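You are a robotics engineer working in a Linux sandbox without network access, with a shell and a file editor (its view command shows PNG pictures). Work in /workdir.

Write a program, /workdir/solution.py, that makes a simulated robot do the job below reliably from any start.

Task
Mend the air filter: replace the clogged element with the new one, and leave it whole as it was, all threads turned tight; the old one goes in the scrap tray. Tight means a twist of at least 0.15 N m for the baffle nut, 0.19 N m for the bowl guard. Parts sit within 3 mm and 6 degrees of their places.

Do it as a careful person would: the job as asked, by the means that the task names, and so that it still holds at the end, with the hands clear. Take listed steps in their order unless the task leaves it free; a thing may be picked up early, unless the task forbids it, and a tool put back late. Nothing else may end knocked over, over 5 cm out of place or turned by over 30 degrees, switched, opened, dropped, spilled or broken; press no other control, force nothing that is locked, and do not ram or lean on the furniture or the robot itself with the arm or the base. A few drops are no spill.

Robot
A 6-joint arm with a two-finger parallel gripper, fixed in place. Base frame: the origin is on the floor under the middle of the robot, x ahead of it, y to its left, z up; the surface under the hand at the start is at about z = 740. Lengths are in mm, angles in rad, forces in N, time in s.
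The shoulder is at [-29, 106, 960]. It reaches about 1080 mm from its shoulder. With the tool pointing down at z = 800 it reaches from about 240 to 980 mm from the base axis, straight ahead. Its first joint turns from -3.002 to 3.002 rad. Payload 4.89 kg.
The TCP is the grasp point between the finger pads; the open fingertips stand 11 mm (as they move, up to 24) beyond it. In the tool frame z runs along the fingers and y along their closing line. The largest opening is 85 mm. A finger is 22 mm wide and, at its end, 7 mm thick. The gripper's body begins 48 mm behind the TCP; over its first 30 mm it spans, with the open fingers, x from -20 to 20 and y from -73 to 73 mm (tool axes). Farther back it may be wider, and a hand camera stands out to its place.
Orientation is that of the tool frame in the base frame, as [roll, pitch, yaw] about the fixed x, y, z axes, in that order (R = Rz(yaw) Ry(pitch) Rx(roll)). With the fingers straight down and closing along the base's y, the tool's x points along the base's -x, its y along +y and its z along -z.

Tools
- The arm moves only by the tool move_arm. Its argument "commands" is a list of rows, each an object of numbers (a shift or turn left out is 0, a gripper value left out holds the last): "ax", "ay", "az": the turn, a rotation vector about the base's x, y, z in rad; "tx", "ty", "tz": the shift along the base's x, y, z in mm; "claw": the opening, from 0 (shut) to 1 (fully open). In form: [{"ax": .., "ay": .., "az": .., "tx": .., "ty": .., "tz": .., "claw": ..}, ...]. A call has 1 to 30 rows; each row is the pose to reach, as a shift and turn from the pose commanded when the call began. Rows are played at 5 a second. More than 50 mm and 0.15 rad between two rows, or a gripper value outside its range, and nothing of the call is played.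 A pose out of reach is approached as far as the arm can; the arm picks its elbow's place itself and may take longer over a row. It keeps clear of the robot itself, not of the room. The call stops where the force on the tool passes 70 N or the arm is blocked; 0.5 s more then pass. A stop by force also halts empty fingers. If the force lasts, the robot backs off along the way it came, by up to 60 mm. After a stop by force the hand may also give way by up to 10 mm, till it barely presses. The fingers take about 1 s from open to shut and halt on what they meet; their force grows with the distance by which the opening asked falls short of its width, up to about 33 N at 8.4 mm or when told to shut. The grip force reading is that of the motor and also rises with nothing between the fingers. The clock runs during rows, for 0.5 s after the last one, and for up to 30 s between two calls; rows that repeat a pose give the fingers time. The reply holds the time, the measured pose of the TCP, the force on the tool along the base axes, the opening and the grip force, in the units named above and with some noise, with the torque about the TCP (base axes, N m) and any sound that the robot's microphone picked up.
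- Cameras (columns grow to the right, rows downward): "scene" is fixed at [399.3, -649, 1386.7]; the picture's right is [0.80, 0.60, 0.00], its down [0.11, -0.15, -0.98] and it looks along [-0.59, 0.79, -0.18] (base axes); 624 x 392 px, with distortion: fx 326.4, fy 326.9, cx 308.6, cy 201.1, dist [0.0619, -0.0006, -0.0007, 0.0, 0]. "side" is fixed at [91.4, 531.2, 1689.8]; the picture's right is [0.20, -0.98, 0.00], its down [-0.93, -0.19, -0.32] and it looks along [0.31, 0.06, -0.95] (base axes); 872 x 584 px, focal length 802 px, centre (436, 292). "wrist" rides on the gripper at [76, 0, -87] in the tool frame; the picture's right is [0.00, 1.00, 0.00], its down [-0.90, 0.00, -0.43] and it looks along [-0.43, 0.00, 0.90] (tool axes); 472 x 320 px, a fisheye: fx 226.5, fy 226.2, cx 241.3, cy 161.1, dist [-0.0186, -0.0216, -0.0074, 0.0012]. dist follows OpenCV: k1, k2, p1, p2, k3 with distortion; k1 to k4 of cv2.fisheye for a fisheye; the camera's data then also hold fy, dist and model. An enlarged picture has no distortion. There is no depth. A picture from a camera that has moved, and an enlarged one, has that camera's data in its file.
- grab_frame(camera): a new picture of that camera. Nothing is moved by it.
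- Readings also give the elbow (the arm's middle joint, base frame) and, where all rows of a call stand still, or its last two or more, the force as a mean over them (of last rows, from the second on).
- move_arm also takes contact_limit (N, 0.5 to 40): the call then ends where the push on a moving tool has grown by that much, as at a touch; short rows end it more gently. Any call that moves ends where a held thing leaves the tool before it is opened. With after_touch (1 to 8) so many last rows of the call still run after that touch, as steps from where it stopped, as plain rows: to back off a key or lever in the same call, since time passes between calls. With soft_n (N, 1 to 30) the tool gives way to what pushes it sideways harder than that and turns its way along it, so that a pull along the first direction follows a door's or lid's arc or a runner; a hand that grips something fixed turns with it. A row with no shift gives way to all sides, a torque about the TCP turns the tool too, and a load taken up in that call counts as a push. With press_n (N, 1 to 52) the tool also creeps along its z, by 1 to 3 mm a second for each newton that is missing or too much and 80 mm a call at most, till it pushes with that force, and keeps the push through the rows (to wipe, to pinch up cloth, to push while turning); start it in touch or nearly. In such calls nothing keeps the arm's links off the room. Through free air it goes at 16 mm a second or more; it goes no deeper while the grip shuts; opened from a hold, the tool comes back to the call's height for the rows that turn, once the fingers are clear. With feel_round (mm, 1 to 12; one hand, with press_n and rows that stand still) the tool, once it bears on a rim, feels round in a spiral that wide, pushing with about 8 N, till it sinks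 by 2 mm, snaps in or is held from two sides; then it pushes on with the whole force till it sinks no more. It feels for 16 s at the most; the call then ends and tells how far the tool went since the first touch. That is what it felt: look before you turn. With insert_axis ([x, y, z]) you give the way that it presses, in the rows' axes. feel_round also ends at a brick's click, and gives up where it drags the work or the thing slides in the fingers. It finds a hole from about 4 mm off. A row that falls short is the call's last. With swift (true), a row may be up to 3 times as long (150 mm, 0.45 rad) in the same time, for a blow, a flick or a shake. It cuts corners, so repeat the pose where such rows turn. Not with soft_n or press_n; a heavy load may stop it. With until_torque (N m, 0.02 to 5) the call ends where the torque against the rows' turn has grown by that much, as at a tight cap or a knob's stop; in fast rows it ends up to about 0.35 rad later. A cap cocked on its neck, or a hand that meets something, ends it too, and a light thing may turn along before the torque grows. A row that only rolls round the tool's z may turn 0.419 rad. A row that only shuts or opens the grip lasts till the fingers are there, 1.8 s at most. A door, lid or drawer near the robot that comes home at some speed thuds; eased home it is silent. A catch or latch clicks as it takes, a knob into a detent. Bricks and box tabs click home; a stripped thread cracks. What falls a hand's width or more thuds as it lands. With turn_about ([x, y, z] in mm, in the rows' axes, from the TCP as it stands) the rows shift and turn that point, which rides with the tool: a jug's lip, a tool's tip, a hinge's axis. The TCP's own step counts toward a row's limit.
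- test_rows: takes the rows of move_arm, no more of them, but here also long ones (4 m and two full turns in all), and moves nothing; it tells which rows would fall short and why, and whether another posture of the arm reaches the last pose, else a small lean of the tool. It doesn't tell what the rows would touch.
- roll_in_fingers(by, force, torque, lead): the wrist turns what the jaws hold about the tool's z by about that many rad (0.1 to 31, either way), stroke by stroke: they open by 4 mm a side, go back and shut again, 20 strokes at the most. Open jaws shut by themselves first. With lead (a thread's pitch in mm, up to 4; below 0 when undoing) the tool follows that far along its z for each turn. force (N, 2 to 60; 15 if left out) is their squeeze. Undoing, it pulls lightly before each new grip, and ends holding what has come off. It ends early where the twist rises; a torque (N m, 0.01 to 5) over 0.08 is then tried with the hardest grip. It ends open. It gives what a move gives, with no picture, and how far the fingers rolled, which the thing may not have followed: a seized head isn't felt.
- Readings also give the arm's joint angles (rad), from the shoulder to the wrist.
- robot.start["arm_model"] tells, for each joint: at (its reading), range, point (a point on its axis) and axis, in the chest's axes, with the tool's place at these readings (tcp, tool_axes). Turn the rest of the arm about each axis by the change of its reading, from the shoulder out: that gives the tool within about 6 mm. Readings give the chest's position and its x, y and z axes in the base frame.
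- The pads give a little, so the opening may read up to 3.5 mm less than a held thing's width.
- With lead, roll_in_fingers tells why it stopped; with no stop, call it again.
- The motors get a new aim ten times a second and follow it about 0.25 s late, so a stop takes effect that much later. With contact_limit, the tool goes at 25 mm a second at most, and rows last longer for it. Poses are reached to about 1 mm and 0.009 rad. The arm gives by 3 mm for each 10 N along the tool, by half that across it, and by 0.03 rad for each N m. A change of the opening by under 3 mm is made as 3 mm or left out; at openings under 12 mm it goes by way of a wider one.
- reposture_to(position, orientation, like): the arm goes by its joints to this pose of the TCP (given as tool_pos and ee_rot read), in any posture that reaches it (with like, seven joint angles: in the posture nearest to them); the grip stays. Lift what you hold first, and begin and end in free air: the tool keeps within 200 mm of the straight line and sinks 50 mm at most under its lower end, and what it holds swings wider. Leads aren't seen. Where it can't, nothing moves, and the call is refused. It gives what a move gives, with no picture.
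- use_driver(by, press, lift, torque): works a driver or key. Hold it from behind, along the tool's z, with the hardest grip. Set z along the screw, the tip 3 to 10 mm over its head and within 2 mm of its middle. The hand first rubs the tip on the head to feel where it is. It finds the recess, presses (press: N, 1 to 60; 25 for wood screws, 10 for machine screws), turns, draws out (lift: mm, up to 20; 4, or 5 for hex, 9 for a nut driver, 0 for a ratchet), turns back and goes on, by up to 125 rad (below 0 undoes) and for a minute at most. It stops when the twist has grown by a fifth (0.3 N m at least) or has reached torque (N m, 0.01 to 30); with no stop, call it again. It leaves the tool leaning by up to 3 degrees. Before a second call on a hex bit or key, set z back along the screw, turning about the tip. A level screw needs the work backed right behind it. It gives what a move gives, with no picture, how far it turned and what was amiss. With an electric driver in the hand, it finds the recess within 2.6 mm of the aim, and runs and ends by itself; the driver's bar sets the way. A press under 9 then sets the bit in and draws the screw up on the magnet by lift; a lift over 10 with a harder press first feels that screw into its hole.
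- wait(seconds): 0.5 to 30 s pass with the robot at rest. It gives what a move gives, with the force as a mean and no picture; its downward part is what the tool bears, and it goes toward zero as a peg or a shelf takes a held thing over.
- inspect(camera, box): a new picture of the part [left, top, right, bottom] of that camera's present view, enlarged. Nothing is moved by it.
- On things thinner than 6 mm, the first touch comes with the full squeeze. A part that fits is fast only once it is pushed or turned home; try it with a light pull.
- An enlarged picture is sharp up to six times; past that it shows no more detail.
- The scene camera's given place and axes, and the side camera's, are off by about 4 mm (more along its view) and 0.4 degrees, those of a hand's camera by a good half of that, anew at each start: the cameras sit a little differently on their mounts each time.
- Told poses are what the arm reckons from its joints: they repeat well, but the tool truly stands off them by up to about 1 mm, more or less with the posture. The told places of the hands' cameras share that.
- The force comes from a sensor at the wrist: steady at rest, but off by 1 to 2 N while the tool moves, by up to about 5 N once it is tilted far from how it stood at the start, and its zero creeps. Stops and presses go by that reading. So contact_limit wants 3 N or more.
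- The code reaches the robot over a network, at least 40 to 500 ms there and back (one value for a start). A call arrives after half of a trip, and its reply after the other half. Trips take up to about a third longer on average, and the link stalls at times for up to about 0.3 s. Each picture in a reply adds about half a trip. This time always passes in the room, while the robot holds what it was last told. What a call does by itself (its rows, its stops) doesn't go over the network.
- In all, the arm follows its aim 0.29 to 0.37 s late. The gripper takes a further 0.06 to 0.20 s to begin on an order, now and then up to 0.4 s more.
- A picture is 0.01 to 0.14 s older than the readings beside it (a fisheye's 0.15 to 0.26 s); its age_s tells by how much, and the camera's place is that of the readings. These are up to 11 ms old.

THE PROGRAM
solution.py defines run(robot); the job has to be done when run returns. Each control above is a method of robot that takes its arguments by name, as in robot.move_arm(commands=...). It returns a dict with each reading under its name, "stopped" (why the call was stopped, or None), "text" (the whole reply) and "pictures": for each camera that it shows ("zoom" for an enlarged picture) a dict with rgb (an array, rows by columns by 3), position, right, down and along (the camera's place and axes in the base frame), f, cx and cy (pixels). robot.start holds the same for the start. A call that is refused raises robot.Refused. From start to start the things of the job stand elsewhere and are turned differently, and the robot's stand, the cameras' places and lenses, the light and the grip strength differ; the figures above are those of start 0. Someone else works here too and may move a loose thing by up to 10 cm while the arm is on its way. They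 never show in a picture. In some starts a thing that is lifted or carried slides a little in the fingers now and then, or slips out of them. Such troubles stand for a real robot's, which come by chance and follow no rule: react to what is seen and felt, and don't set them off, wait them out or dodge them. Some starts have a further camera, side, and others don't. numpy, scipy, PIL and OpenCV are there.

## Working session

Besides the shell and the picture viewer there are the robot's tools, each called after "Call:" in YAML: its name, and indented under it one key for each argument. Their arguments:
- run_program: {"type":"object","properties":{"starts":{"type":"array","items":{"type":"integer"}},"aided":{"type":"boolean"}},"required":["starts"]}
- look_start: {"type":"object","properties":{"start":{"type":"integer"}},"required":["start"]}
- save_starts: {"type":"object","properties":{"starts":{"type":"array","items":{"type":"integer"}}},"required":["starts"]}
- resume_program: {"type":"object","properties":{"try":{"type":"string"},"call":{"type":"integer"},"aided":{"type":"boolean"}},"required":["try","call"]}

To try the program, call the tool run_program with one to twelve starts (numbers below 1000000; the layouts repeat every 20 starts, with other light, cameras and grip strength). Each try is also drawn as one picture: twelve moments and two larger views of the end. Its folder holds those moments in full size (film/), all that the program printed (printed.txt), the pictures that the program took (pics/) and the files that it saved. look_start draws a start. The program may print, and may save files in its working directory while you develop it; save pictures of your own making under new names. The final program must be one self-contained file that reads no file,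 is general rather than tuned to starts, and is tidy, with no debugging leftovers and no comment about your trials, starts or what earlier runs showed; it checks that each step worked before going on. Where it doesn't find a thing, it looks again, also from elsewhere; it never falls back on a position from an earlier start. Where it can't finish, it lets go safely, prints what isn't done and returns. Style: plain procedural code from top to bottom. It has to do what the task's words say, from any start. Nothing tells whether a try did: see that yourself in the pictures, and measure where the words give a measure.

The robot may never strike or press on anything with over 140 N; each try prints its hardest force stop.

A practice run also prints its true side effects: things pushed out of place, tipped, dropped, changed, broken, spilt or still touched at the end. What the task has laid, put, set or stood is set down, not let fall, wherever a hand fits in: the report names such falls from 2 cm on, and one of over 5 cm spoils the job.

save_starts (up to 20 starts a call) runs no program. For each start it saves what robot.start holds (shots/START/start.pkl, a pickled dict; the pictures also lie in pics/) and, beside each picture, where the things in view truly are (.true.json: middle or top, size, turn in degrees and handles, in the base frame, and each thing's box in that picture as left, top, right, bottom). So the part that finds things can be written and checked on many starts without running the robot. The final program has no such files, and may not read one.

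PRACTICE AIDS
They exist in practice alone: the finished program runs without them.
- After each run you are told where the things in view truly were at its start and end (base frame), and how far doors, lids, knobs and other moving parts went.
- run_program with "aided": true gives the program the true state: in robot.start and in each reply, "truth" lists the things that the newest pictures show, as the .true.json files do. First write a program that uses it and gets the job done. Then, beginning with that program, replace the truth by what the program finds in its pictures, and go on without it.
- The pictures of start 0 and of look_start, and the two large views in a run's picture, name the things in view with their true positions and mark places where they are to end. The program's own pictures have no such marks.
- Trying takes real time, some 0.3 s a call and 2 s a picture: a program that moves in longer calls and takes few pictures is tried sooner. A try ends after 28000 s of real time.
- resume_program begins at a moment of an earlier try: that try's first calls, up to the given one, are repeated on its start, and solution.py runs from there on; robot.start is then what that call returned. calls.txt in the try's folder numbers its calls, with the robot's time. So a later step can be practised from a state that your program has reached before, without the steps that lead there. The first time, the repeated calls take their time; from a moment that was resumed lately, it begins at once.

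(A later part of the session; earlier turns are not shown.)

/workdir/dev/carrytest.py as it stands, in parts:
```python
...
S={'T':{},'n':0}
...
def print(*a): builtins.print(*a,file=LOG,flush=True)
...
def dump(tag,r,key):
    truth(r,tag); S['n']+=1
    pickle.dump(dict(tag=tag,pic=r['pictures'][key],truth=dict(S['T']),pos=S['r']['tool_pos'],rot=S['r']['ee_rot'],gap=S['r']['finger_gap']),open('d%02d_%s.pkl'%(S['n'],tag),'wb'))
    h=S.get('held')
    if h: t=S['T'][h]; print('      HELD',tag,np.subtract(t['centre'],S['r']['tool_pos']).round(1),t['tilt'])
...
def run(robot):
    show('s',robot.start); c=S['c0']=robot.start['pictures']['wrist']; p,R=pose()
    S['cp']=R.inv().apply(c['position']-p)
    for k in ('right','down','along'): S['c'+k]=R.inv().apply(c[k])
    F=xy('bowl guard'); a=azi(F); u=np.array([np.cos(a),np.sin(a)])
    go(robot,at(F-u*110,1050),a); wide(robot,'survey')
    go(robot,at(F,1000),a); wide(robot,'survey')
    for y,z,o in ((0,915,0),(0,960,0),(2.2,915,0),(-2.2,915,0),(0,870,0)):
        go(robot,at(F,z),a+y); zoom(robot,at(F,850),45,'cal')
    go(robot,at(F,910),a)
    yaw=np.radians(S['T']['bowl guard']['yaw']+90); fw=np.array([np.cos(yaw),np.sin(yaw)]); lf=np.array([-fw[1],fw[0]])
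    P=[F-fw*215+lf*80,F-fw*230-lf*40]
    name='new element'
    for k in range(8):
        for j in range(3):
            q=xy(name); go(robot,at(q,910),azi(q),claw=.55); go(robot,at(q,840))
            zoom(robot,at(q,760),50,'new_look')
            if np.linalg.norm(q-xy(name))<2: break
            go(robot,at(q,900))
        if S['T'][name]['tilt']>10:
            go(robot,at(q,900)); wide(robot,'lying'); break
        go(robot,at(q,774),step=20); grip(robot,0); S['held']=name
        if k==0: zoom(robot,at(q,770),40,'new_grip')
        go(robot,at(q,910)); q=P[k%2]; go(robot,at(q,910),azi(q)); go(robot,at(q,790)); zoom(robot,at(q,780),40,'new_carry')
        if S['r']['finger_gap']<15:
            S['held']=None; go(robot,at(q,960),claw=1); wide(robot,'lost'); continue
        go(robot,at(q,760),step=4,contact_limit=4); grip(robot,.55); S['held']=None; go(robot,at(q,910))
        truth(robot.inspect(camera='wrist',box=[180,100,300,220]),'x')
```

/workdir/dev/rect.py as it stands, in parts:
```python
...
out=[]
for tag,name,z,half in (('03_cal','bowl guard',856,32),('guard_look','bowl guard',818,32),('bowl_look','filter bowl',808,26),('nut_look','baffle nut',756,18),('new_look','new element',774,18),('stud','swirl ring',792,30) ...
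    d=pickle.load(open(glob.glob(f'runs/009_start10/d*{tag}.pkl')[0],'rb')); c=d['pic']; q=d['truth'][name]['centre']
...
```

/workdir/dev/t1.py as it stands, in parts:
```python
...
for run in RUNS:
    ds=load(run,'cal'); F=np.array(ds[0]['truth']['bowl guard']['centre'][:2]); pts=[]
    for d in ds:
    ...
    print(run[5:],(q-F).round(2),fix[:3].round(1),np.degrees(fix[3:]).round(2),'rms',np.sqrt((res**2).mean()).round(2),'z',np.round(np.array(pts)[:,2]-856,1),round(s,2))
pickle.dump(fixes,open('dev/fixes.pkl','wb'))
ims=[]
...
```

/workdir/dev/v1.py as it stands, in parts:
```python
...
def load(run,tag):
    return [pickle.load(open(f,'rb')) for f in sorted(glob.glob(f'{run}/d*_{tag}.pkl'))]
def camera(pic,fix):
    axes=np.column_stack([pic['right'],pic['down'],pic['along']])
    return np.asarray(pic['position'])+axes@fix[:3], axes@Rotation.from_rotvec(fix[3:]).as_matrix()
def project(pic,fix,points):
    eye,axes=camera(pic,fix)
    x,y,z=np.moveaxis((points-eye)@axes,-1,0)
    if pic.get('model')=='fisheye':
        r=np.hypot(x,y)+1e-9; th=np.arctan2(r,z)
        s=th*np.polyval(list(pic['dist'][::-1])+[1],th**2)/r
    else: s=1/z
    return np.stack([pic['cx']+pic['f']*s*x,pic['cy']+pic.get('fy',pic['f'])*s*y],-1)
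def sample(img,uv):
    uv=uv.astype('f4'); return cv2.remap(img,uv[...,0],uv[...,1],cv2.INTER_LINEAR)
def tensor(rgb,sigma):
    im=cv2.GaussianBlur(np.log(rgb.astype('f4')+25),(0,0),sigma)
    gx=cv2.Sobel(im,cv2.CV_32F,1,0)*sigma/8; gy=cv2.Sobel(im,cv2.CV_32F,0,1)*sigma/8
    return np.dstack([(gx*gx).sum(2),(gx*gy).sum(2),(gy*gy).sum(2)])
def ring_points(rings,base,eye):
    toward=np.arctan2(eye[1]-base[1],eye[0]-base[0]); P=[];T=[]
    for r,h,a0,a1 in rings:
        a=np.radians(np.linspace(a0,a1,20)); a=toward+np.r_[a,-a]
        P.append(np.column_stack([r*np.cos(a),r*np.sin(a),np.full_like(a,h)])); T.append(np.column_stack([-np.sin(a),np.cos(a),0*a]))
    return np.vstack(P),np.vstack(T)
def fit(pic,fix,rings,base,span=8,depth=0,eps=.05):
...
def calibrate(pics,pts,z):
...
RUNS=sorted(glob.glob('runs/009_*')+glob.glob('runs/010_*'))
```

View /workdir/view/m.png

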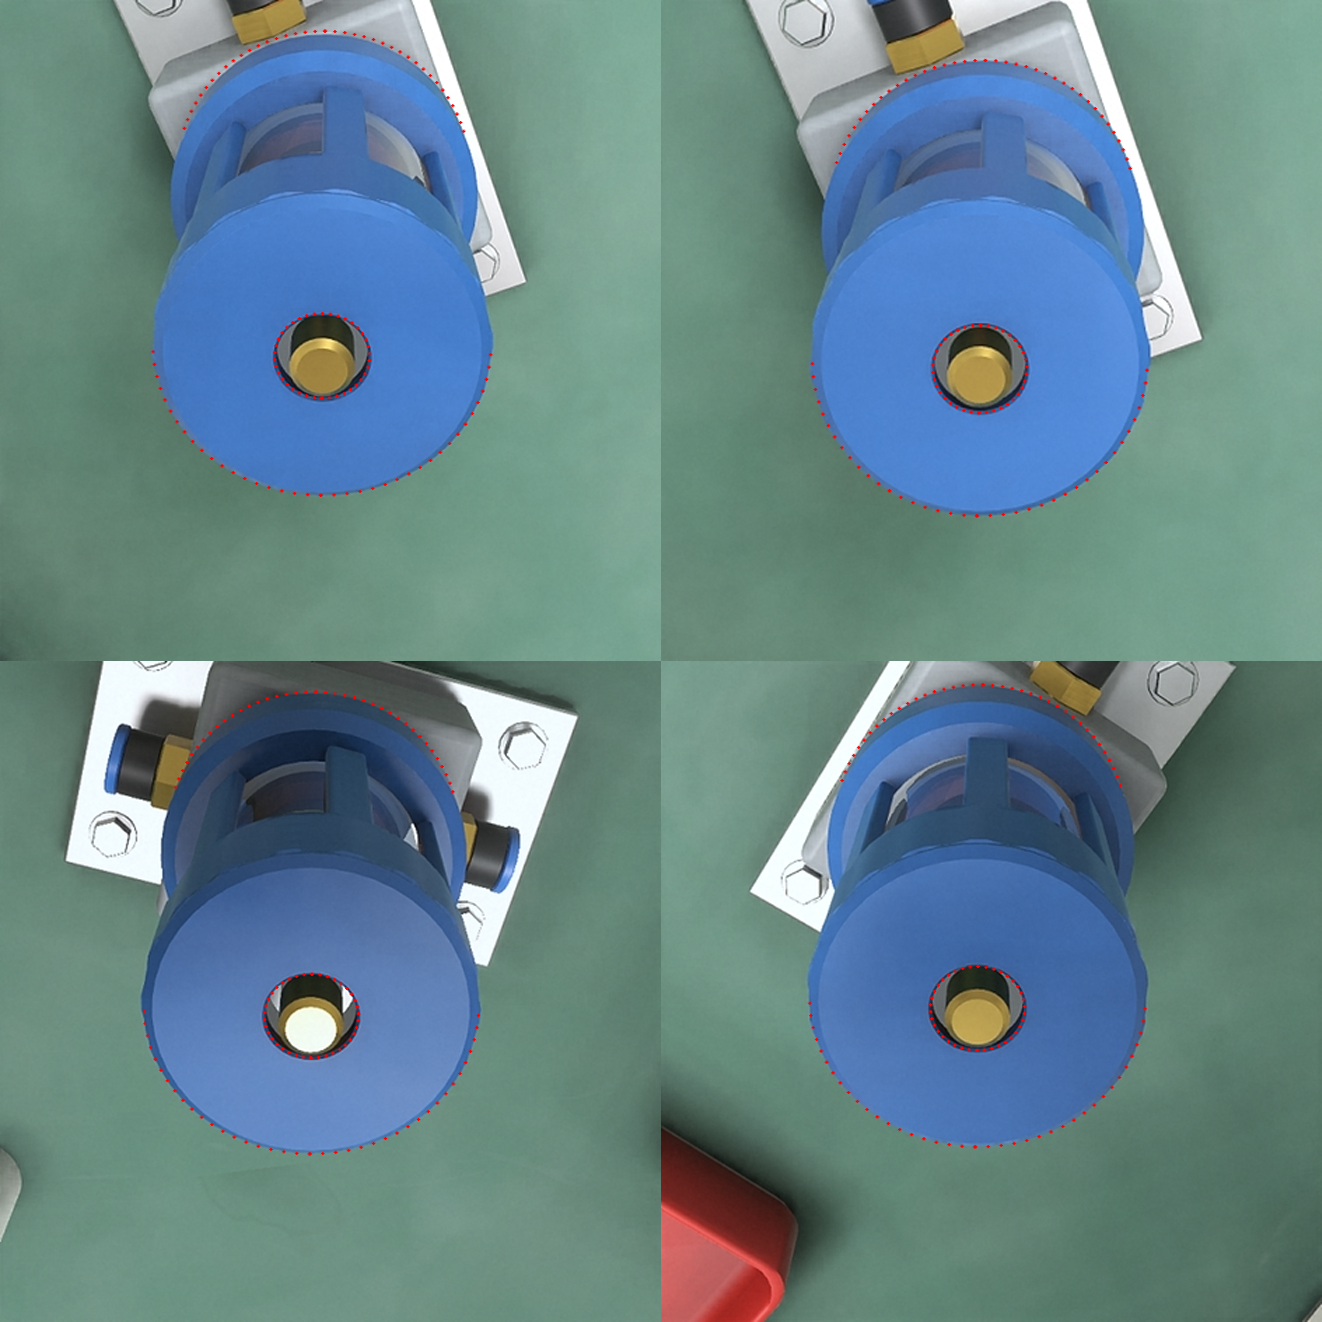

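```bash
cd /workdir; cat > dev/t2.py <<'EOF'
import sys; sys.path.insert(0,'dev')
from v1 import *
import matplotlib; matplotlib.use('Agg'); import matplotlib.pyplot as plt
fixes=pickle.load(open('dev/fixes.pkl','rb'))
def rh(items,rs,hs,a0,a1):
    acc=0
    for pic,fix,base in items:
        eye,_=camera(pic,fix); J=tensor(pic['rgb'],1.2); out=np.zeros((len(hs),len(rs)))
        for i,h in enumerate(hs):
            P,T=ring_points([(r,h,a0,a1) for r in rs],base,eye)
            uv=project(pic,fix,base+P); t=project(pic,fix,base+P+T*.1)-uv; t/=np.linalg.norm(t,axis=1,keepdims=True)
            w=np.column_stack([t[:,1]**2,-2*t[:,0]*t[:,1],t[:,0]**2]); j=sample(J,uv[None])[0]
            e=np.sqrt(np.maximum((j*w).sum(-1),0))/(np.sqrt(j[...,0]+j[...,2])+.1)
            out[i]=e.reshape(len(rs),-1).mean(1)
        acc=acc+out
    return acc/len(items)
def items(tags,name,half):
    o=[]
    for run in RUNS:
        for tag in tags:
            for d in load(run,tag):
                t=d['truth'][name]
                if t['tilt']<2: o.append((d['pic'],fixes[run],np.array(t['centre'])-[0,0,half]))
    return o
if __name__=='__main__':
    fig,ax=plt.subplots(4,4,figsize=(20,18))
    for row,(tags,name,H,R) in enumerate(((('cal','guard_look','guard_grip'),'bowl guard',78,29),(('bowl_look','bowl_on','bowl_grip'),'filter bowl',76,22),(('nut_look','nut_on','nut_grip'),'baffle nut',16,15),(('new_look','new_grip'),'new element',34,12.5))):
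        it=items(tags,name,H/2)[:40]; print(name,len(it))
        for col,(rs,hs,a0,a1) in enumerate(((np.arange(R-8,R+2,.1),np.arange(H-(14 if row==1 else 7),H+3,.2),90,180),(np.arange(2,10,.1),np.arange(H-7,H+3,.2),0,180),(np.arange(R-5,R+3,.1),np.arange(-4,8,.2),0,70),(np.arange(R-8,R+2,.1),np.arange(H-(14 if row==1 else 7),H+3,.2),0,90))):
            m=rh(it,rs,hs,a0,a1); i,j=np.unravel_index(m.argmax(),m.shape)
            ax[row,col].imshow(m,origin='lower',extent=[rs[0],rs[-1],hs[0],hs[-1]],aspect='auto'); ax[row,col].set_title(f'{name} {a0}-{a1} r={rs[j]:.1f} h={hs[i]:.1f} s={m.max():.2f}')
    plt.tight_layout(); plt.savefig('view/m.png',dpi=80)
EOF
python3 -c "import matplotlib" && time python3 dev/t2.py
```

```text
Traceback (most recent call last):
  File "<string>", line 1, in <module>
    import matplotlib
ModuleNotFoundError: No module named 'matplotlib'
```

```bash
cd /workdir; python3 - <<'EOF'
s=open('dev/t2.py').read()
s=s.replace("import matplotlib; matplotlib.use('Agg'); import matplotlib.pyplot as plt\n","")
s=s.replace("    fig,ax=plt.subplots(4,4,figsize=(20,18))\n","    ims=[]\n")
a=s.index("            ax[row,col].imshow")
s=s[:a]+'''            im=cv2.applyColorMap(cv2.resize((m[::-1]/m.max()*255).astype('u1'),(400,400)),cv2.COLORMAP_VIRIDIS)
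            cv2.putText(im,f'{name} {a0}-{a1} r={rs[j]:.1f} h={hs[i]:.1f} s={m.max():.2f}',(4,14),0,.45,(255,255,255),1)
            for r in range(int(np.ceil(rs[0])),int(rs[-1])+1): cv2.putText(im,'|%d'%r,(int((r-rs[0])/(rs[-1]-rs[0])*399)-2,396),0,.4,(255,255,255),1)
            for h in range(int(np.ceil(hs[0])),int(hs[-1])+1): cv2.putText(im,'-%d'%h,(0,int(399-(h-hs[0])/(hs[-1]-hs[0])*399)+4),0,.4,(255,255,255),1)
            ims.append(im)
    cv2.imwrite('view/m.png',np.vstack([np.hstack(ims[k:k+4]) for k in range(0,16,4)]))
'''
open('dev/t2.py','w').write(s)
EOF
time python3 dev/t2.py
```

```text
bowl guard 40
filter bowl 12
baffle nut 12
new element 40
real	1m0.244s
user	0m59.813s
sys	0m0.544s
```

View /workdir/view/m.png

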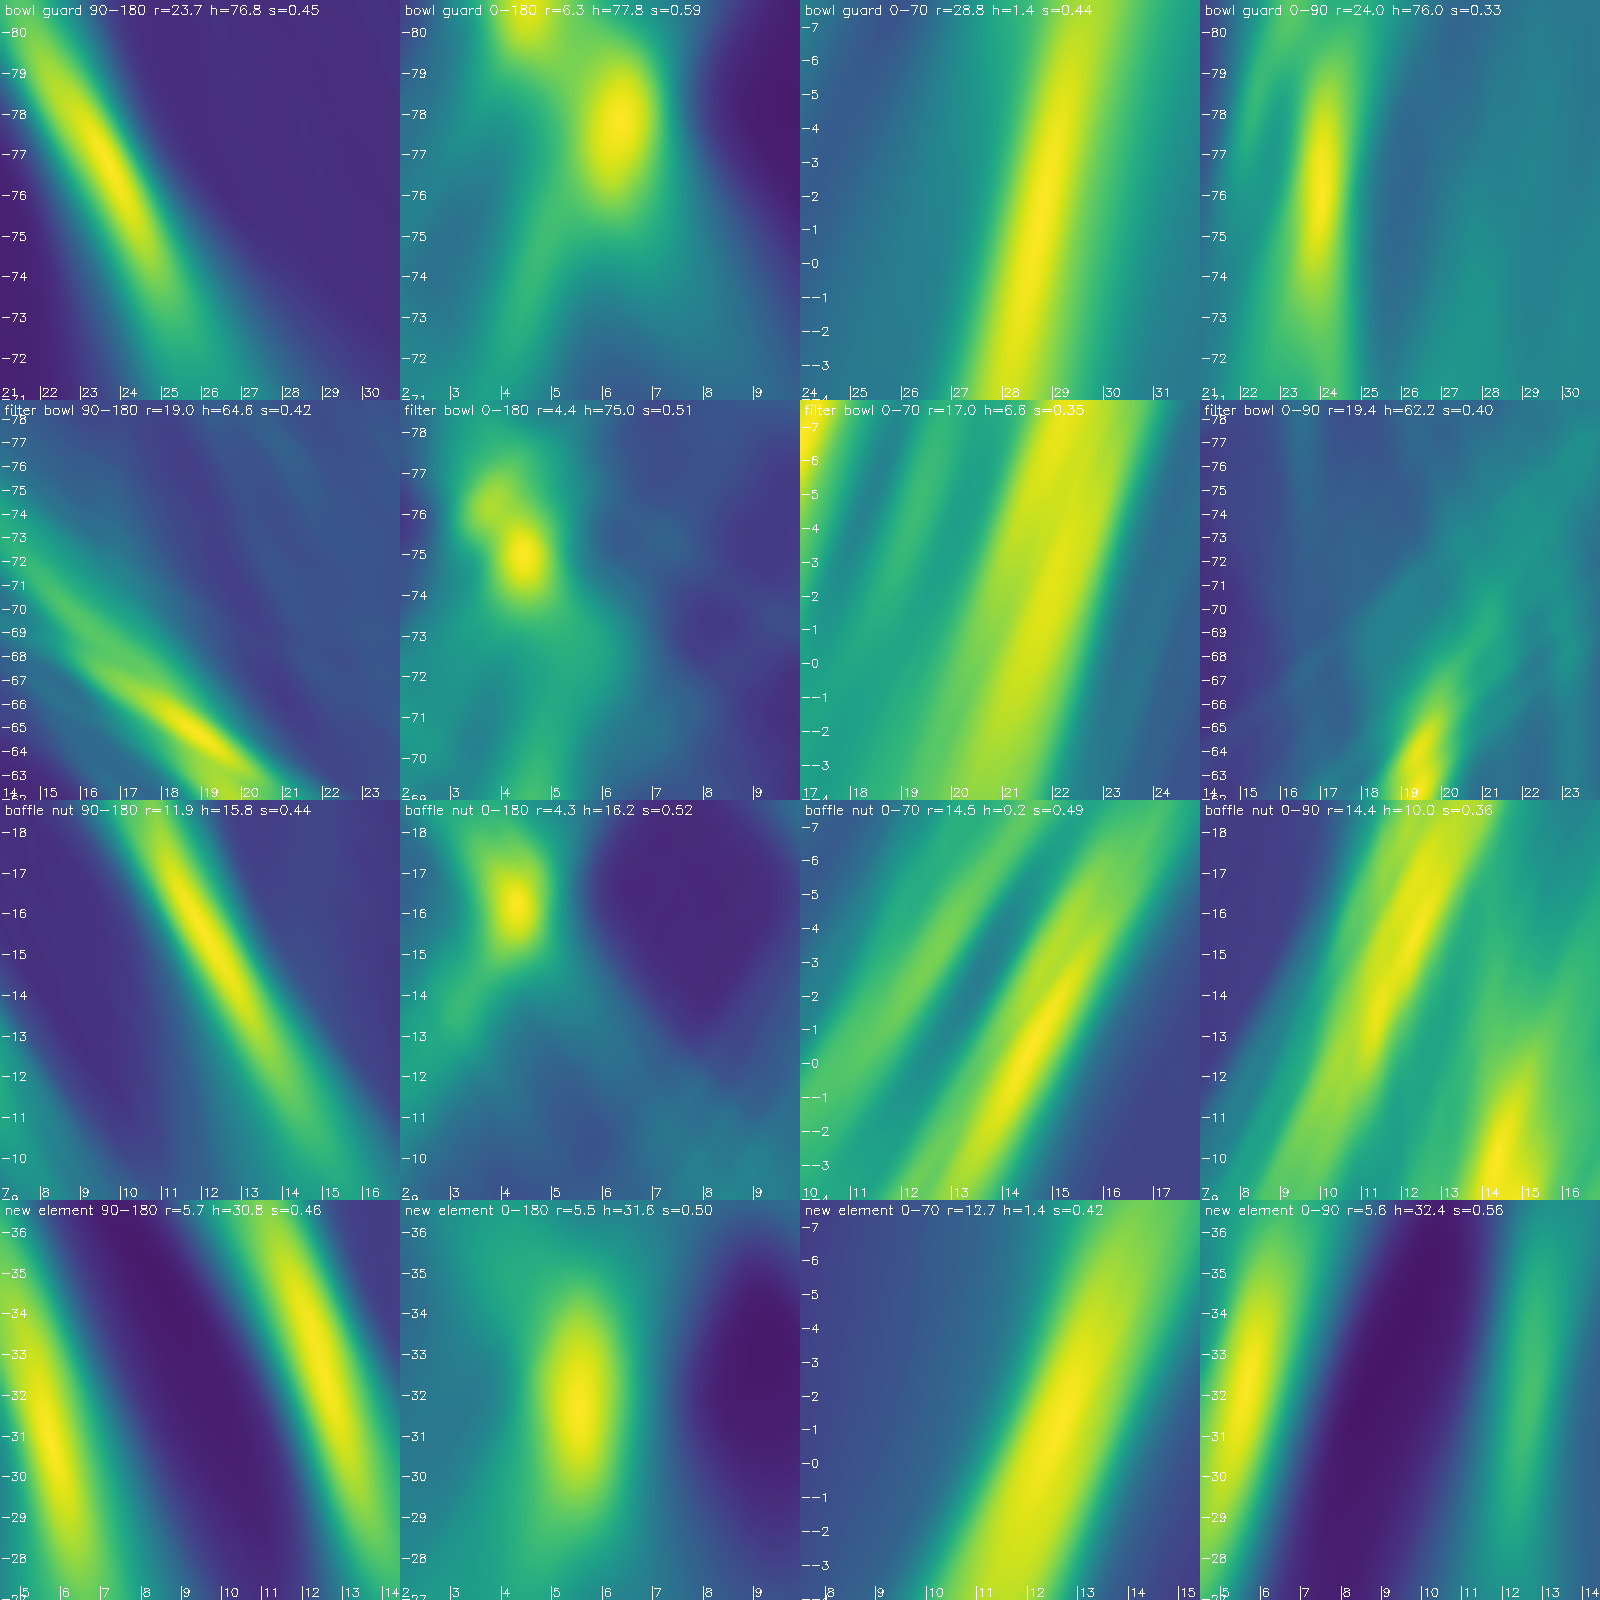

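```bash
cd /workdir; cat > dev/t3.py <<'EOF'
import sys; sys.path.insert(0,'dev')
from v1 import *
M={'bowl guard':(78,[(24,76,100,180),(6.5,78,0,180),(28.7,1,0,65)]),
 'filter bowl':(76,[(19,64.6,100,180),(4.4,75,0,180),(22,1,0,65),(19.2,64,0,80)]),
 'baffle nut':(16,[(12,15.6,100,180),(4.3,16,0,180),(14.5,.2,0,65)]),
 'new element':(34,[(12.5,33,100,180),(5.5,32,0,180),(12.5,.7,0,65)])}
M['clogged element']=M['new element']
fixes={}
for run in RUNS:
    ds=load(run,'cal'); F=np.array(ds[0]['truth']['bowl guard']['centre'][:2]); fix=np.zeros(6)
    pts=[fit(d['pic'],fix,M['bowl guard'][1],np.r_[F,778],8,6)[0]+[0,0,78] for d in ds]
    fix,q,res=calibrate([d['pic'] for d in ds],pts,856); fixes[run]=fix
    print(run[5:],(q-F).round(2),fix[:3].round(1),np.degrees(fix[3:]).round(2),'rms',np.sqrt((res**2).mean()).round(2),'z',np.round(np.array(pts)[:,2]-856,1))
pickle.dump(fixes,open('dev/fixes.pkl','wb'))
for pre,name in (('guard','bowl guard'),('bowl','filter bowl'),('nut','baffle nut'),('new','new element'),('old','clogged element')):
  for tag in ('on','look','grip','carry','back'):
    E=[];S=[];E3=[]
    for run in RUNS:
        for d in load(run,pre+'_'+tag)[:4]:
            t=d['truth'][name]
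            if t['tilt']>3: continue
            b=np.array(t['centre'])-[0,0,M[name][0]/2]; u=np.r_[-d['pic']['down'][:2],0]; u/=np.linalg.norm(u); A=np.array([u,[-u[1],u[0],0],[0,0,1]])
            p,s,e=fit(d['pic'],fixes[run],M[name][1],b+[2,-3,0],8,0); E.append(A@(p-b)); S.append(np.r_[s,e])
            p,s,e=fit(d['pic'],fixes[run],M[name][1],b+[2,-3,3],8,9); E3.append(A@(p-b))
    if E: print(pre,tag,len(E),'2d',np.mean(E,0)[:2].round(2),np.std(E,0)[:2].round(2),'| 3d',np.mean(E3,0).round(2),np.std(E3,0).round(2),np.abs(E3).max(0).round(1),'| score',np.min(S,0).round(2),np.mean(S,0).round(2))
EOF
time python3 dev/t3.py
```

```text
009_start0 [0.55 0.81] [-1.  -0.7  1. ] [ 0.21 -0.04  0.  ] rms 0.42 z [1.5 1.7 1.8 1.5 1.5]
009_start10 [-0.27 -0.13] [ 0.9 -0.1 -1.5] [0.08 0.05 0.  ] rms 0.34 z [-1.5 -1.2 -0.9 -1.2 -1.5]
009_start13 [0.29 0.14] [ 0.3 -0.1  1.5] [ 0.03 -0.02 -0.02] rms 0.74 z [0.8 2.1 1.6 2.3 0.9]
009_start3 [0.19 0.2 ] [ 1.9 -1.7 -1.1] [-0.36  0.08 -0.  ] rms 0.81 z [-1.2  0.2 -0.9 -0.9 -1.3]
010_start21 [-0.62 -1.23] [ 0.1  1.1 -1. ] [-0.03  0.04  0.02] rms 0.73 z [-1.2 -0.7 -0.9 -1.2 -3. ]
010_start22 [0.07 0.08] [-1.1 -1.3  3.5] [0.08 0.17 0.1 ] rms 0.33 z [4.2 3.6 4.3 4.2 3.8]
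010_start25 [-0.79 -0.21] [-0.8  1.4 -0.7] [0.11 0.14 0.08] rms 0.38 z [-0.9 -1.2 -0.3 -1.1 -1.5]
010_start26 [-0.21 -0.14] [1.  0.2 5.7] [-0.01 -0.06 -0.04] rms 0.6 z [4.7 6.6 4.8 5.2 4.5]
010_start27 [-0.46  0.35] [-0.1  0.4  0.6] [ 0.05 -0.11 -0.05] rms 0.44 z [0.7 0.3 0.3 1.2 0.2]
010_start29 [-0.92  0.47] [-1.7  1.  -2.4] [ 0.2  -0.02  0.02] rms 0.53 z [-2.4 -2.2 -1.8 -1.4 -3.2]
010_start31 [-0.28 -0.3 ] [-1.4 -1.4  2.9] [ 0.03 -0.06  0.  ] rms 0.35 z [3.2 3.6 3.6 3.6 3. ]
010_start32 [-0.15 -0.  ] [ 1.6  0.7 -0.9] [ 0.35  0.06 -0.  ] rms 0.55 z [-0.2 -0.6 -0.3 -0.6 -0.9]
guard look 4 2d [-0.37 -0.03] [0.62 0.19] | 3d [-0.48 -0.06 -0.26] [0.61 0.15 0.44] [1.1 0.3 1. ] | score [0.69 0.67 0.74 0.63] [0.7  0.69 0.78 0.64]
guard grip 4 2d [0.28 0.2 ] [0.68 0.69] | 3d [-0.13  0.2  -0.36] [0.61 0.66 0.19] [0.9 1.  0.6] | score [0.54 0.74 0.71 0.14] [0.55 0.75 0.73 0.17]
guard carry 8 2d [0.56 0.1 ] [0.56 0.5 ] | 3d [-0.31  0.12 -0.79] [0.74 0.51 0.54] [1.6 0.8 1.5] | score [0.51 0.7  0.69 0.04] [0.53 0.75 0.73 0.1 ]
guard back 4 2d [-0.62 -0.06] [0.45 0.41] | 3d [-0.54 -0.03  0.26] [0.4  0.41 0.62] [1.  0.6 1.1] | score [0.74 0.68 0.8  0.73] [0.76 0.7  0.81 0.75]
bowl on 4 2d [-0.14  0.66] [0.48 0.51] | 3d [-0.69  0.62 -0.74] [1.25 0.55 1.71] [2.6 1.3 3.2] | score [0.62 0.53 0.7  0.52 0.56] [0.66 0.58 0.72 0.72 0.62]
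bowl look 4 2d [-0.41  0.42] [0.57 0.13] | 3d [-1.33  0.43 -2.37] [1.12 0.09 1.39] [2.5 0.5 3.8] | score [0.57 0.53 0.77 0.19 0.6 ] [0.58 0.6  0.79 0.3  0.63]
bowl grip 4 2d [0.25 0.23] [0.35 0.03] | 3d [-0.23  0.22 -0.67] [0.49 0.02 0.22] [0.7 0.2 1. ] | score [0.63 0.66 0.75 0.4  0.63] [0.65 0.7  0.77 0.44 0.67]
bowl carry 8 2d [0.07 0.37] [0.8  0.69] | 3d [-0.36  0.39 -0.6 ] [0.85 0.68 0.3 ] [1.5 1.3 1.2] | score [0.57 0.58 0.76 0.17 0.63] [0.61 0.66 0.78 0.33 0.67]
bowl back 4 2d [0.08 0.09] [0.43 0.23] | 3d [0.16 0.06 0.17] [0.57 0.23 0.7 ] [1.1 0.3 1.3] | score [0.66 0.53 0.69 0.75 0.52] [0.67 0.57 0.76 0.78 0.59]
nut on 4 2d [-0.44  0.23] [0.72 0.44] | 3d [-0.54  0.22 -0.15] [0.78 0.42 0.32] [1.4 0.6 0.6] | score [0.75 0.76 0.73 0.75] [0.77 0.8  0.74 0.76]
nut look 4 2d [-0.11  0.06] [0.19 0.46] | 3d [-0.05  0.04  0.19] [0.15 0.46 0.22] [0.3 0.6 0.5] | score [0.81 0.78 0.83 0.8 ] [0.83 0.8  0.85 0.82]
nut grip 4 2d [0.09 0.14] [0.41 0.61] | 3d [-0.65  0.18 -1.07] [0.36 0.6  0.32] [0.9 1.1 1.5] | score [0.76 0.68 0.84 0.76] [0.77 0.69 0.84 0.78]
nut carry 8 2d [0.07 0.05] [0.25 0.69] | 3d [-0.74  0.05 -1.16] [0.29 0.66 0.31] [1.  0.8 1.8] | score [0.74 0.7  0.68 0.77] [0.77 0.73 0.77 0.81]
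nut back 4 2d [ 0.13 -0.17] [0.27 0.27] | 3d [-0.26 -0.15 -0.74] [0.38 0.26 0.2 ] [0.7 0.4 1. ] | score [0.8  0.78 0.74 0.87] [0.81 0.8  0.74 0.88]
new on 4 2d [-0.56  0.28] [0.44 0.53] | 3d [-0.32  0.3   0.49] [0.56 0.52 0.44] [1.  0.8 1.1] | score [0.78 0.86 0.6  0.82] [0.78 0.88 0.63 0.84]
new look 36 2d [ 0.08 -0.26] [0.74 0.58] | 3d [ 0.35 -0.26  0.64] [0.7  0.58 0.5 ] [2.2 1.5 1.4] | score [0.84 0.87 0.84 0.77] [0.86 0.89 0.87 0.81]
new grip 12 2d [-0.2  -0.04] [0.69 0.65] | 3d [ 0.11 -0.02  0.39] [0.65 0.66 0.36] [1.6 1.4 1.1] | score [0.72 0.55 0.74 0.77] [0.74 0.63 0.78 0.81]
new carry 36 2d [-0.23 -0.38] [0.82 1.11] | 3d [ 0.49 -0.45  0.79] [1.05 1.63 1.06] [5.7 9.7 6.6] | score [0.13 0.   0.   0.39] [0.7  0.55 0.74 0.81]
old on 4 2d [-0.59  0.5 ] [0.48 0.54] | 3d [-0.5   0.51  0.15] [0.49 0.54 0.49] [1.1 1.3 0.8] | score [0.7  0.69 0.6  0.78] [0.71 0.71 0.62 0.79]
old carry 4 2d [-0.87  0.28] [0.52 0.51] | 3d [-0.66  0.24  0.28] [0.67 0.5  0.38] [1.3 0.8 0.8] | score [0.7  0.61 0.77 0.72] [0.73 0.66 0.79 0.74]
real	0m37.093s
user	0m35.212s
sys	0m3.288s
```

```bash
cd /workdir; cat > dev/t4.py <<'EOF'
import sys,json; sys.path.insert(0,'dev')
from v1 import *
def hsv(c): 
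    h=cv2.cvtColor(np.float32(c).reshape(1,1,3)/255,cv2.COLOR_RGB2HSV)[0,0]; return '%3d/%.2f/%.2f'%tuple(h)
ims=[]
for n in range(40):
    s=pickle.load(open(f'shots/{n}/start.pkl','rb')); pic=s['pictures']['wrist']; T={}
    for f in glob.glob(f'shots/{n}/pics/*.true.json'):
        for t in json.load(open(f))['things']: T[t['name']]=t
    def col(P):
        uv=project(pic,np.zeros(6),np.array(P,float)[None]); return np.median(sample(pic['rgb'],uv)[0],0)
    F=np.array(T['bowl guard']['centre']); E=np.array(T['new element']['centre']); R=np.array(T['scrap tray']['centre'])
    a=np.linspace(0,6.28,16)[:,None]; ring=lambda c,r,z: np.c_[c[:2]+r*np.c_[np.cos(a),np.sin(a)],z+0*a]
    print(n,'mat',hsv(col(ring(F,90,740))),'guard',hsv(col(ring(F,15,856))),'el',hsv(col(ring(E,9,774))),'tray',hsv(col(ring(R,25,744))),'F',F[:2],'rE',int(np.hypot(E[0]-60,E[1])),'uvF',project(pic,np.zeros(6),F+[0,0,39]).round(),'tcp',np.round(s['tool_pos']))
    ims.append(pic['rgb'][...,::-1])
cv2.imwrite('view/m.png',np.vstack([np.hstack(ims[k:k+4]) for k in range(0,20,4)]))
EOF
python3 dev/t4.py
```

```text
0 mat 164/0.26/0.59 guard 215/0.66/0.89 el 175/0.03/0.99 tray   0/0.62/0.88 F [357. 680.] rE 817 uvF [404. 132.] tcp [ 350.  419. 1050.]Traceback (most recent call last):
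  File "/workdir/dev/t4.py", line 12, in <module>
    F=np.array(T['bowl guard']['centre']); E=np.array(T['new element']['centre']); R=np.array(T['scrap tray']['centre'])
                                                                                              ~^^^^^^^^^^^^^^
KeyError: 'scrap tray'
```

View /workdir/view/m.png

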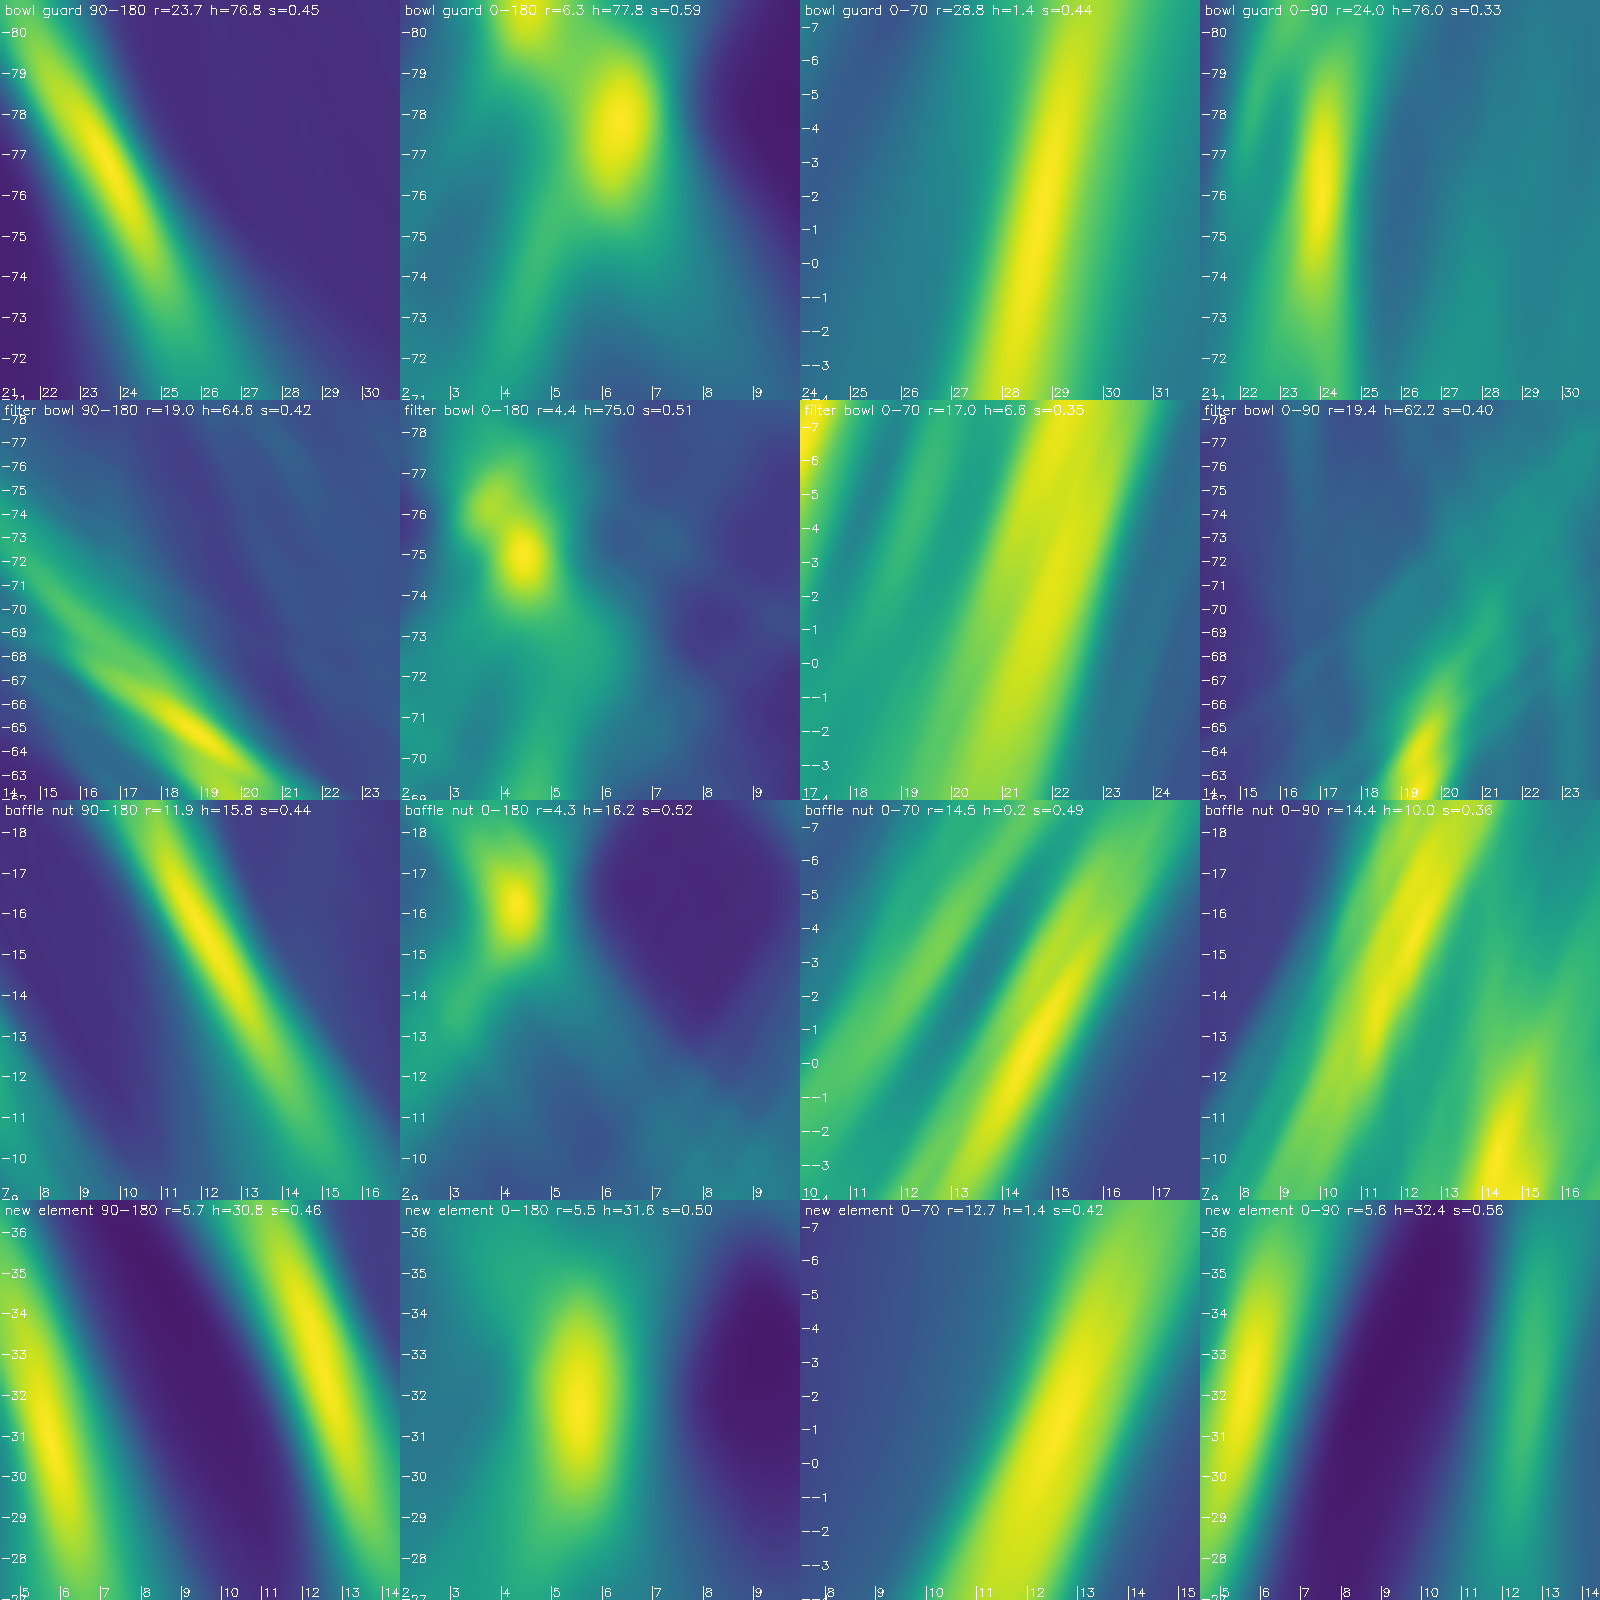

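```bash
cd /workdir; python3 - <<'EOF'
import json,glob
T={}
for f in glob.glob('shots/1/pics/*.true.json'):
    for t in json.load(open(f))['things']: T[t['name']]=t
for k,t in T.items(): print(k,{a:b for a,b in t.items() if a not in('name','box')})
EOF
sed -i "s/R=np.array(T\['scrap tray'\]\['centre'\])/t=T.get('scrap tray') or T['filter scrap']; R=np.array(t.get('centre',t.get('top')))/" dev/t4.py; python3 dev/t4.py
```

```text
new element {'centre': [428.0, 658.0, 757.0], 'size': [25.0, 25.0, 34.0], 'yaw': -64.0, 'tilt': 0, 'foot_top_z': [740.0, 774.0]}
filter bowl {'centre': [357.0, 730.0, 822.0], 'size': [44.0, 44.0, 76.0], 'yaw': -90.0, 'tilt': 0, 'foot_top_z': [784.0, 860.0]}
bowl guard {'centre': [357.0, 730.0, 817.0], 'size': [58.0, 58.0, 78.0], 'yaw': -90.0, 'tilt': 0, 'foot_top_z': [778.0, 856.0]}
filter scrap {'top': [284.0, 591.0, 744.0], 'size': [104.0, 104.0], 'yaw': -115.0}
0 mat 164/0.26/0.59 guard 215/0.66/0.89 el 175/0.03/0.99 tray   0/0.62/0.88 F [357. 680.] rE 817 uvF [404. 132.] tcp [ 350.  419. 1050.]
1 mat  14/0.19/0.41 guard 216/0.43/0.51 el 156/0.06/0.85 tray   1/0.67/0.86 F [357. 730.] rE 753 uvF [334. 274.] tcp [ -22.  500. 1074.]
2 mat 166/0.28/0.62 guard 212/0.62/0.84 el 163/0.03/0.80 tray   0/0.65/0.92 F [357. 780.] rE 791 uvF [446. 113.] tcp [ 391.  300. 1124.]
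3 mat 149/0.21/0.55 guard 215/0.57/0.78 el  84/0.04/0.84 tray   1/0.70/0.89 F [ 630. -407.] rE 824 uvF [ 35. 127.] tcp [ 632.   70. 1108.]
4 mat 162/0.25/0.54 guard 215/0.66/0.79 el 189/0.11/0.77 tray   0/0.62/0.77 F [407. 730.] rE 865 uvF [346. 179.] tcp [ 291.  539. 1095.]
5 mat 151/0.23/0.55 guard 214/0.60/0.78 el  29/0.06/0.32 tray   1/0.66/0.82 F [357. 630.] rE 861 uvF [284. 239.] tcp [ 102.  544. 1094.]
6 mat 143/0.24/0.64 guard  51/0.11/0.25 el 130/0.04/0.91 tray   3/0.66/0.90 F [357. 680.] rE 727 uvF [331. 212.] tcp [ 204.  530. 1049.]
7 mat 167/0.31/0.59 guard 213/0.64/0.85 el 169/0.21/0.68 tray 359/0.57/0.81 F [407. 630.] rE 824 uvF [390. 100.] tcp [ 445.  398. 1068.]
8 mat 142/0.18/0.55 guard 214/0.55/0.83 el  32/0.20/0.22 tray   2/0.68/0.91 F [407. 730.] rE 931 uvF [308. 271.] tcp [  69.  582. 1065.]
9 mat 214/0.05/0.30 guard 210/0.03/0.23 el 179/0.07/0.95 tray 358/0.59/1.00 F [357. 780.] rE 819 uvF [357. 285.] tcp [ -56.  479. 1045.]
10 mat 177/0.30/0.53 guard   0/0.00/0.00 el 184/0.09/0.67 tray 358/0.68/0.77 F [357. 630.] rE 562 uvF [459.  48.] tcp [ 562.  155. 1073.]
11 mat 171/0.27/0.57 guard 215/0.62/0.78 el 175/0.08/0.72 tray 358/0.60/0.83 F [357. 630.] rE 692 uvF [331. 191.] tcp [ 248.  491. 1046.]
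12 mat 157/0.23/0.67 guard 215/0.62/0.97 el 135/0.01/1.00 tray   0/0.58/1.00 F [357. 780.] rE 856 uvF [423. 124.] tcp [ 363.  442. 1076.]
13 mat 162/0.25/0.54 guard 215/0.62/0.44 el   0/0.00/0.00 tray   0/0.64/0.82 F [357. 680.] rE 805 uvF [471. 102.] tcp [ 441.  181. 1047.]
14 mat 169/0.17/0.62 guard 215/0.49/0.95 el 145/0.09/0.79 tray   2/0.65/0.99 F [357. 780.] rE 779 uvF [377. 224.] tcp [ 108.  459. 1109.]
15 mat 166/0.29/0.57 guard 215/0.64/0.84 el 177/0.05/0.88 tray 359/0.60/0.85 F [ 580. -557.] rE 850 uvF [182. 254.] tcp [ 218. -407. 1139.]
16 mat 155/0.23/0.59 guard 216/0.58/0.88 el   0/0.00/0.98 tray   0/0.54/0.94 F [357. 580.] rE 649 uvF [357.  89.] tcp [ 406.  406. 1081.]
17 mat 157/0.25/0.62 guard 211/0.58/0.78 el  75/0.11/0.84 tray   0/0.66/0.95 F [407. 730.] rE 952 uvF [396. 199.] tcp [ 224.  378. 1111.]
18 mat 161/0.29/0.64 guard 212/0.61/0.93 el 102/0.06/0.24 tray   1/0.66/0.94 F [357. 780.] rE 810 uvF [310. 288.] tcp [ -20.  621. 1041.]
19 mat 151/0.21/0.58 guard 215/0.58/0.82 el 139/0.07/0.77 tray   1/0.52/0.91 F [357. 730.] rE 675 uvF [376. 110.] tcp [ 362.  469. 1145.]
20 mat 160/0.23/0.62 guard 216/0.62/0.91 el 147/0.05/0.86 tray   0/0.66/0.96 F [357. 680.] rE 817 uvF [376. 142.] tcp [ 321.  455. 1076.]
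21 mat 158/0.26/0.60 guard 220/0.75/0.01 el 164/0.12/0.78 tray   0/0.00/0.00 F [357. 730.] rE 753 uvF [453.  47.] tcp [ 535.  348. 1036.]
22 mat 154/0.22/0.55 guard   0/0.00/0.00 el 159/0.04/0.90 tray   1/0.68/0.86 F [357. 780.] rE 791 uvF [473. 102.] tcp [ 446.  205. 1080.]
23 mat 141/0.21/0.53 guard 214/0.55/0.72 el  57/0.16/0.80 tray   2/0.65/0.84 F [ 630. -407.] rE 824 uvF [265. 278.] tcp [ 227. -466. 1099.]
24 mat   4/0.42/0.44 guard  80/0.07/0.16 el  52/0.11/0.15 tray   2/0.67/0.87 F [407. 730.] rE 865 uvF [364. 252.] tcp [ 142.  472. 1041.]
25 mat 167/0.26/0.57 guard 211/0.60/0.81 el  75/0.04/0.19 tray   0/0.66/0.87 F [357. 630.] rE 861 uvF [286. 258.] tcp [  48.  532. 1086.]
26 mat 142/0.21/0.55 guard 213/0.60/0.76 el  93/0.05/0.89 tray   2/0.69/0.83 F [357. 680.] rE 727 uvF [370. 190.] tcp [ 253.  472. 1036.]
27 mat 157/0.25/0.65 guard 212/0.56/0.91 el 127/0.02/0.95 tray   1/0.65/1.00 F [407. 630.] rE 824 uvF [292. 277.] tcp [ -40.  490. 1126.]
28 mat 166/0.23/0.64 guard 215/0.46/0.93 el 160/0.08/0.71 tray   0/0.64/0.99 F [407. 730.] rE 931 uvF [304. 274.] tcp [ -28.  560. 1125.]
29 mat 136/0.17/0.64 guard 214/0.57/0.87 el  59/0.04/0.96 tray   2/0.64/1.00 F [357. 780.] rE 819 uvF [435. 101.] tcp [ 409.  334. 1143.]
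30 mat 152/0.23/0.57 guard 216/0.57/0.82 el 139/0.06/0.75 tray   1/0.70/0.86 F [357. 630.] rE 562 uvF [371.  55.] tcp [ 463.  420. 1103.]
31 mat 168/0.28/0.52 guard 214/0.64/0.73 el 184/0.03/0.87 tray   0/0.62/0.78 F [357. 630.] rE 692 uvF [448.  49.] tcp [ 537.  207. 1081.]
32 mat 157/0.23/0.61 guard 211/0.57/0.94 el  59/0.04/0.46 tray   1/0.65/1.00 F [357. 780.] rE 856 uvF [321. 278.] tcp [-110.  549. 1124.]
33 mat   5/0.48/0.52 guard  54/0.10/0.22 el 106/0.03/0.55 tray   2/0.61/1.00 F [357. 680.] rE 804 uvF [333. 294.] tcp [-113.  426. 1062.]
34 mat 150/0.23/0.60 guard 211/0.57/0.78 el 144/0.09/0.78 tray   2/0.66/0.94 F [357. 780.] rE 779 uvF [431. 155.] tcp [ 279.  330. 1124.]
35 mat 155/0.25/0.79 guard 210/0.56/0.99 el 164/0.01/1.00 tray   2/0.59/1.00 F [ 580. -557.] rE 850 uvF [ 47. 155.] tcp [ 521. -141. 1080.]
36 mat 159/0.23/0.77 guard 210/0.55/0.99 el 179/0.02/0.99 tray   0/0.57/1.00 F [357. 580.] rE 649 uvF [266. 267.] tcp [  -7.  520. 1107.]
37 mat   9/0.23/0.42 guard  37/0.10/0.16 el  64/0.10/0.81 tray   1/0.66/0.82 F [407. 730.] rE 952 uvF [335. 259.] tcp [  26.  484. 1124.]
38 mat 172/0.20/0.51 guard  51/0.08/0.17 el 120/0.08/0.10 tray   1/0.66/0.96 F [357. 780.] rE 810 uvF [330. 299.] tcp [-159.  519. 1071.]
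39 mat 162/0.26/0.60 guard 215/0.63/0.86 el 185/0.04/0.97 tray   0/0.65/0.92 F [357. 730.] rE 675 uvF [442. 150.] tcp [ 321.  332. 1052.]
```

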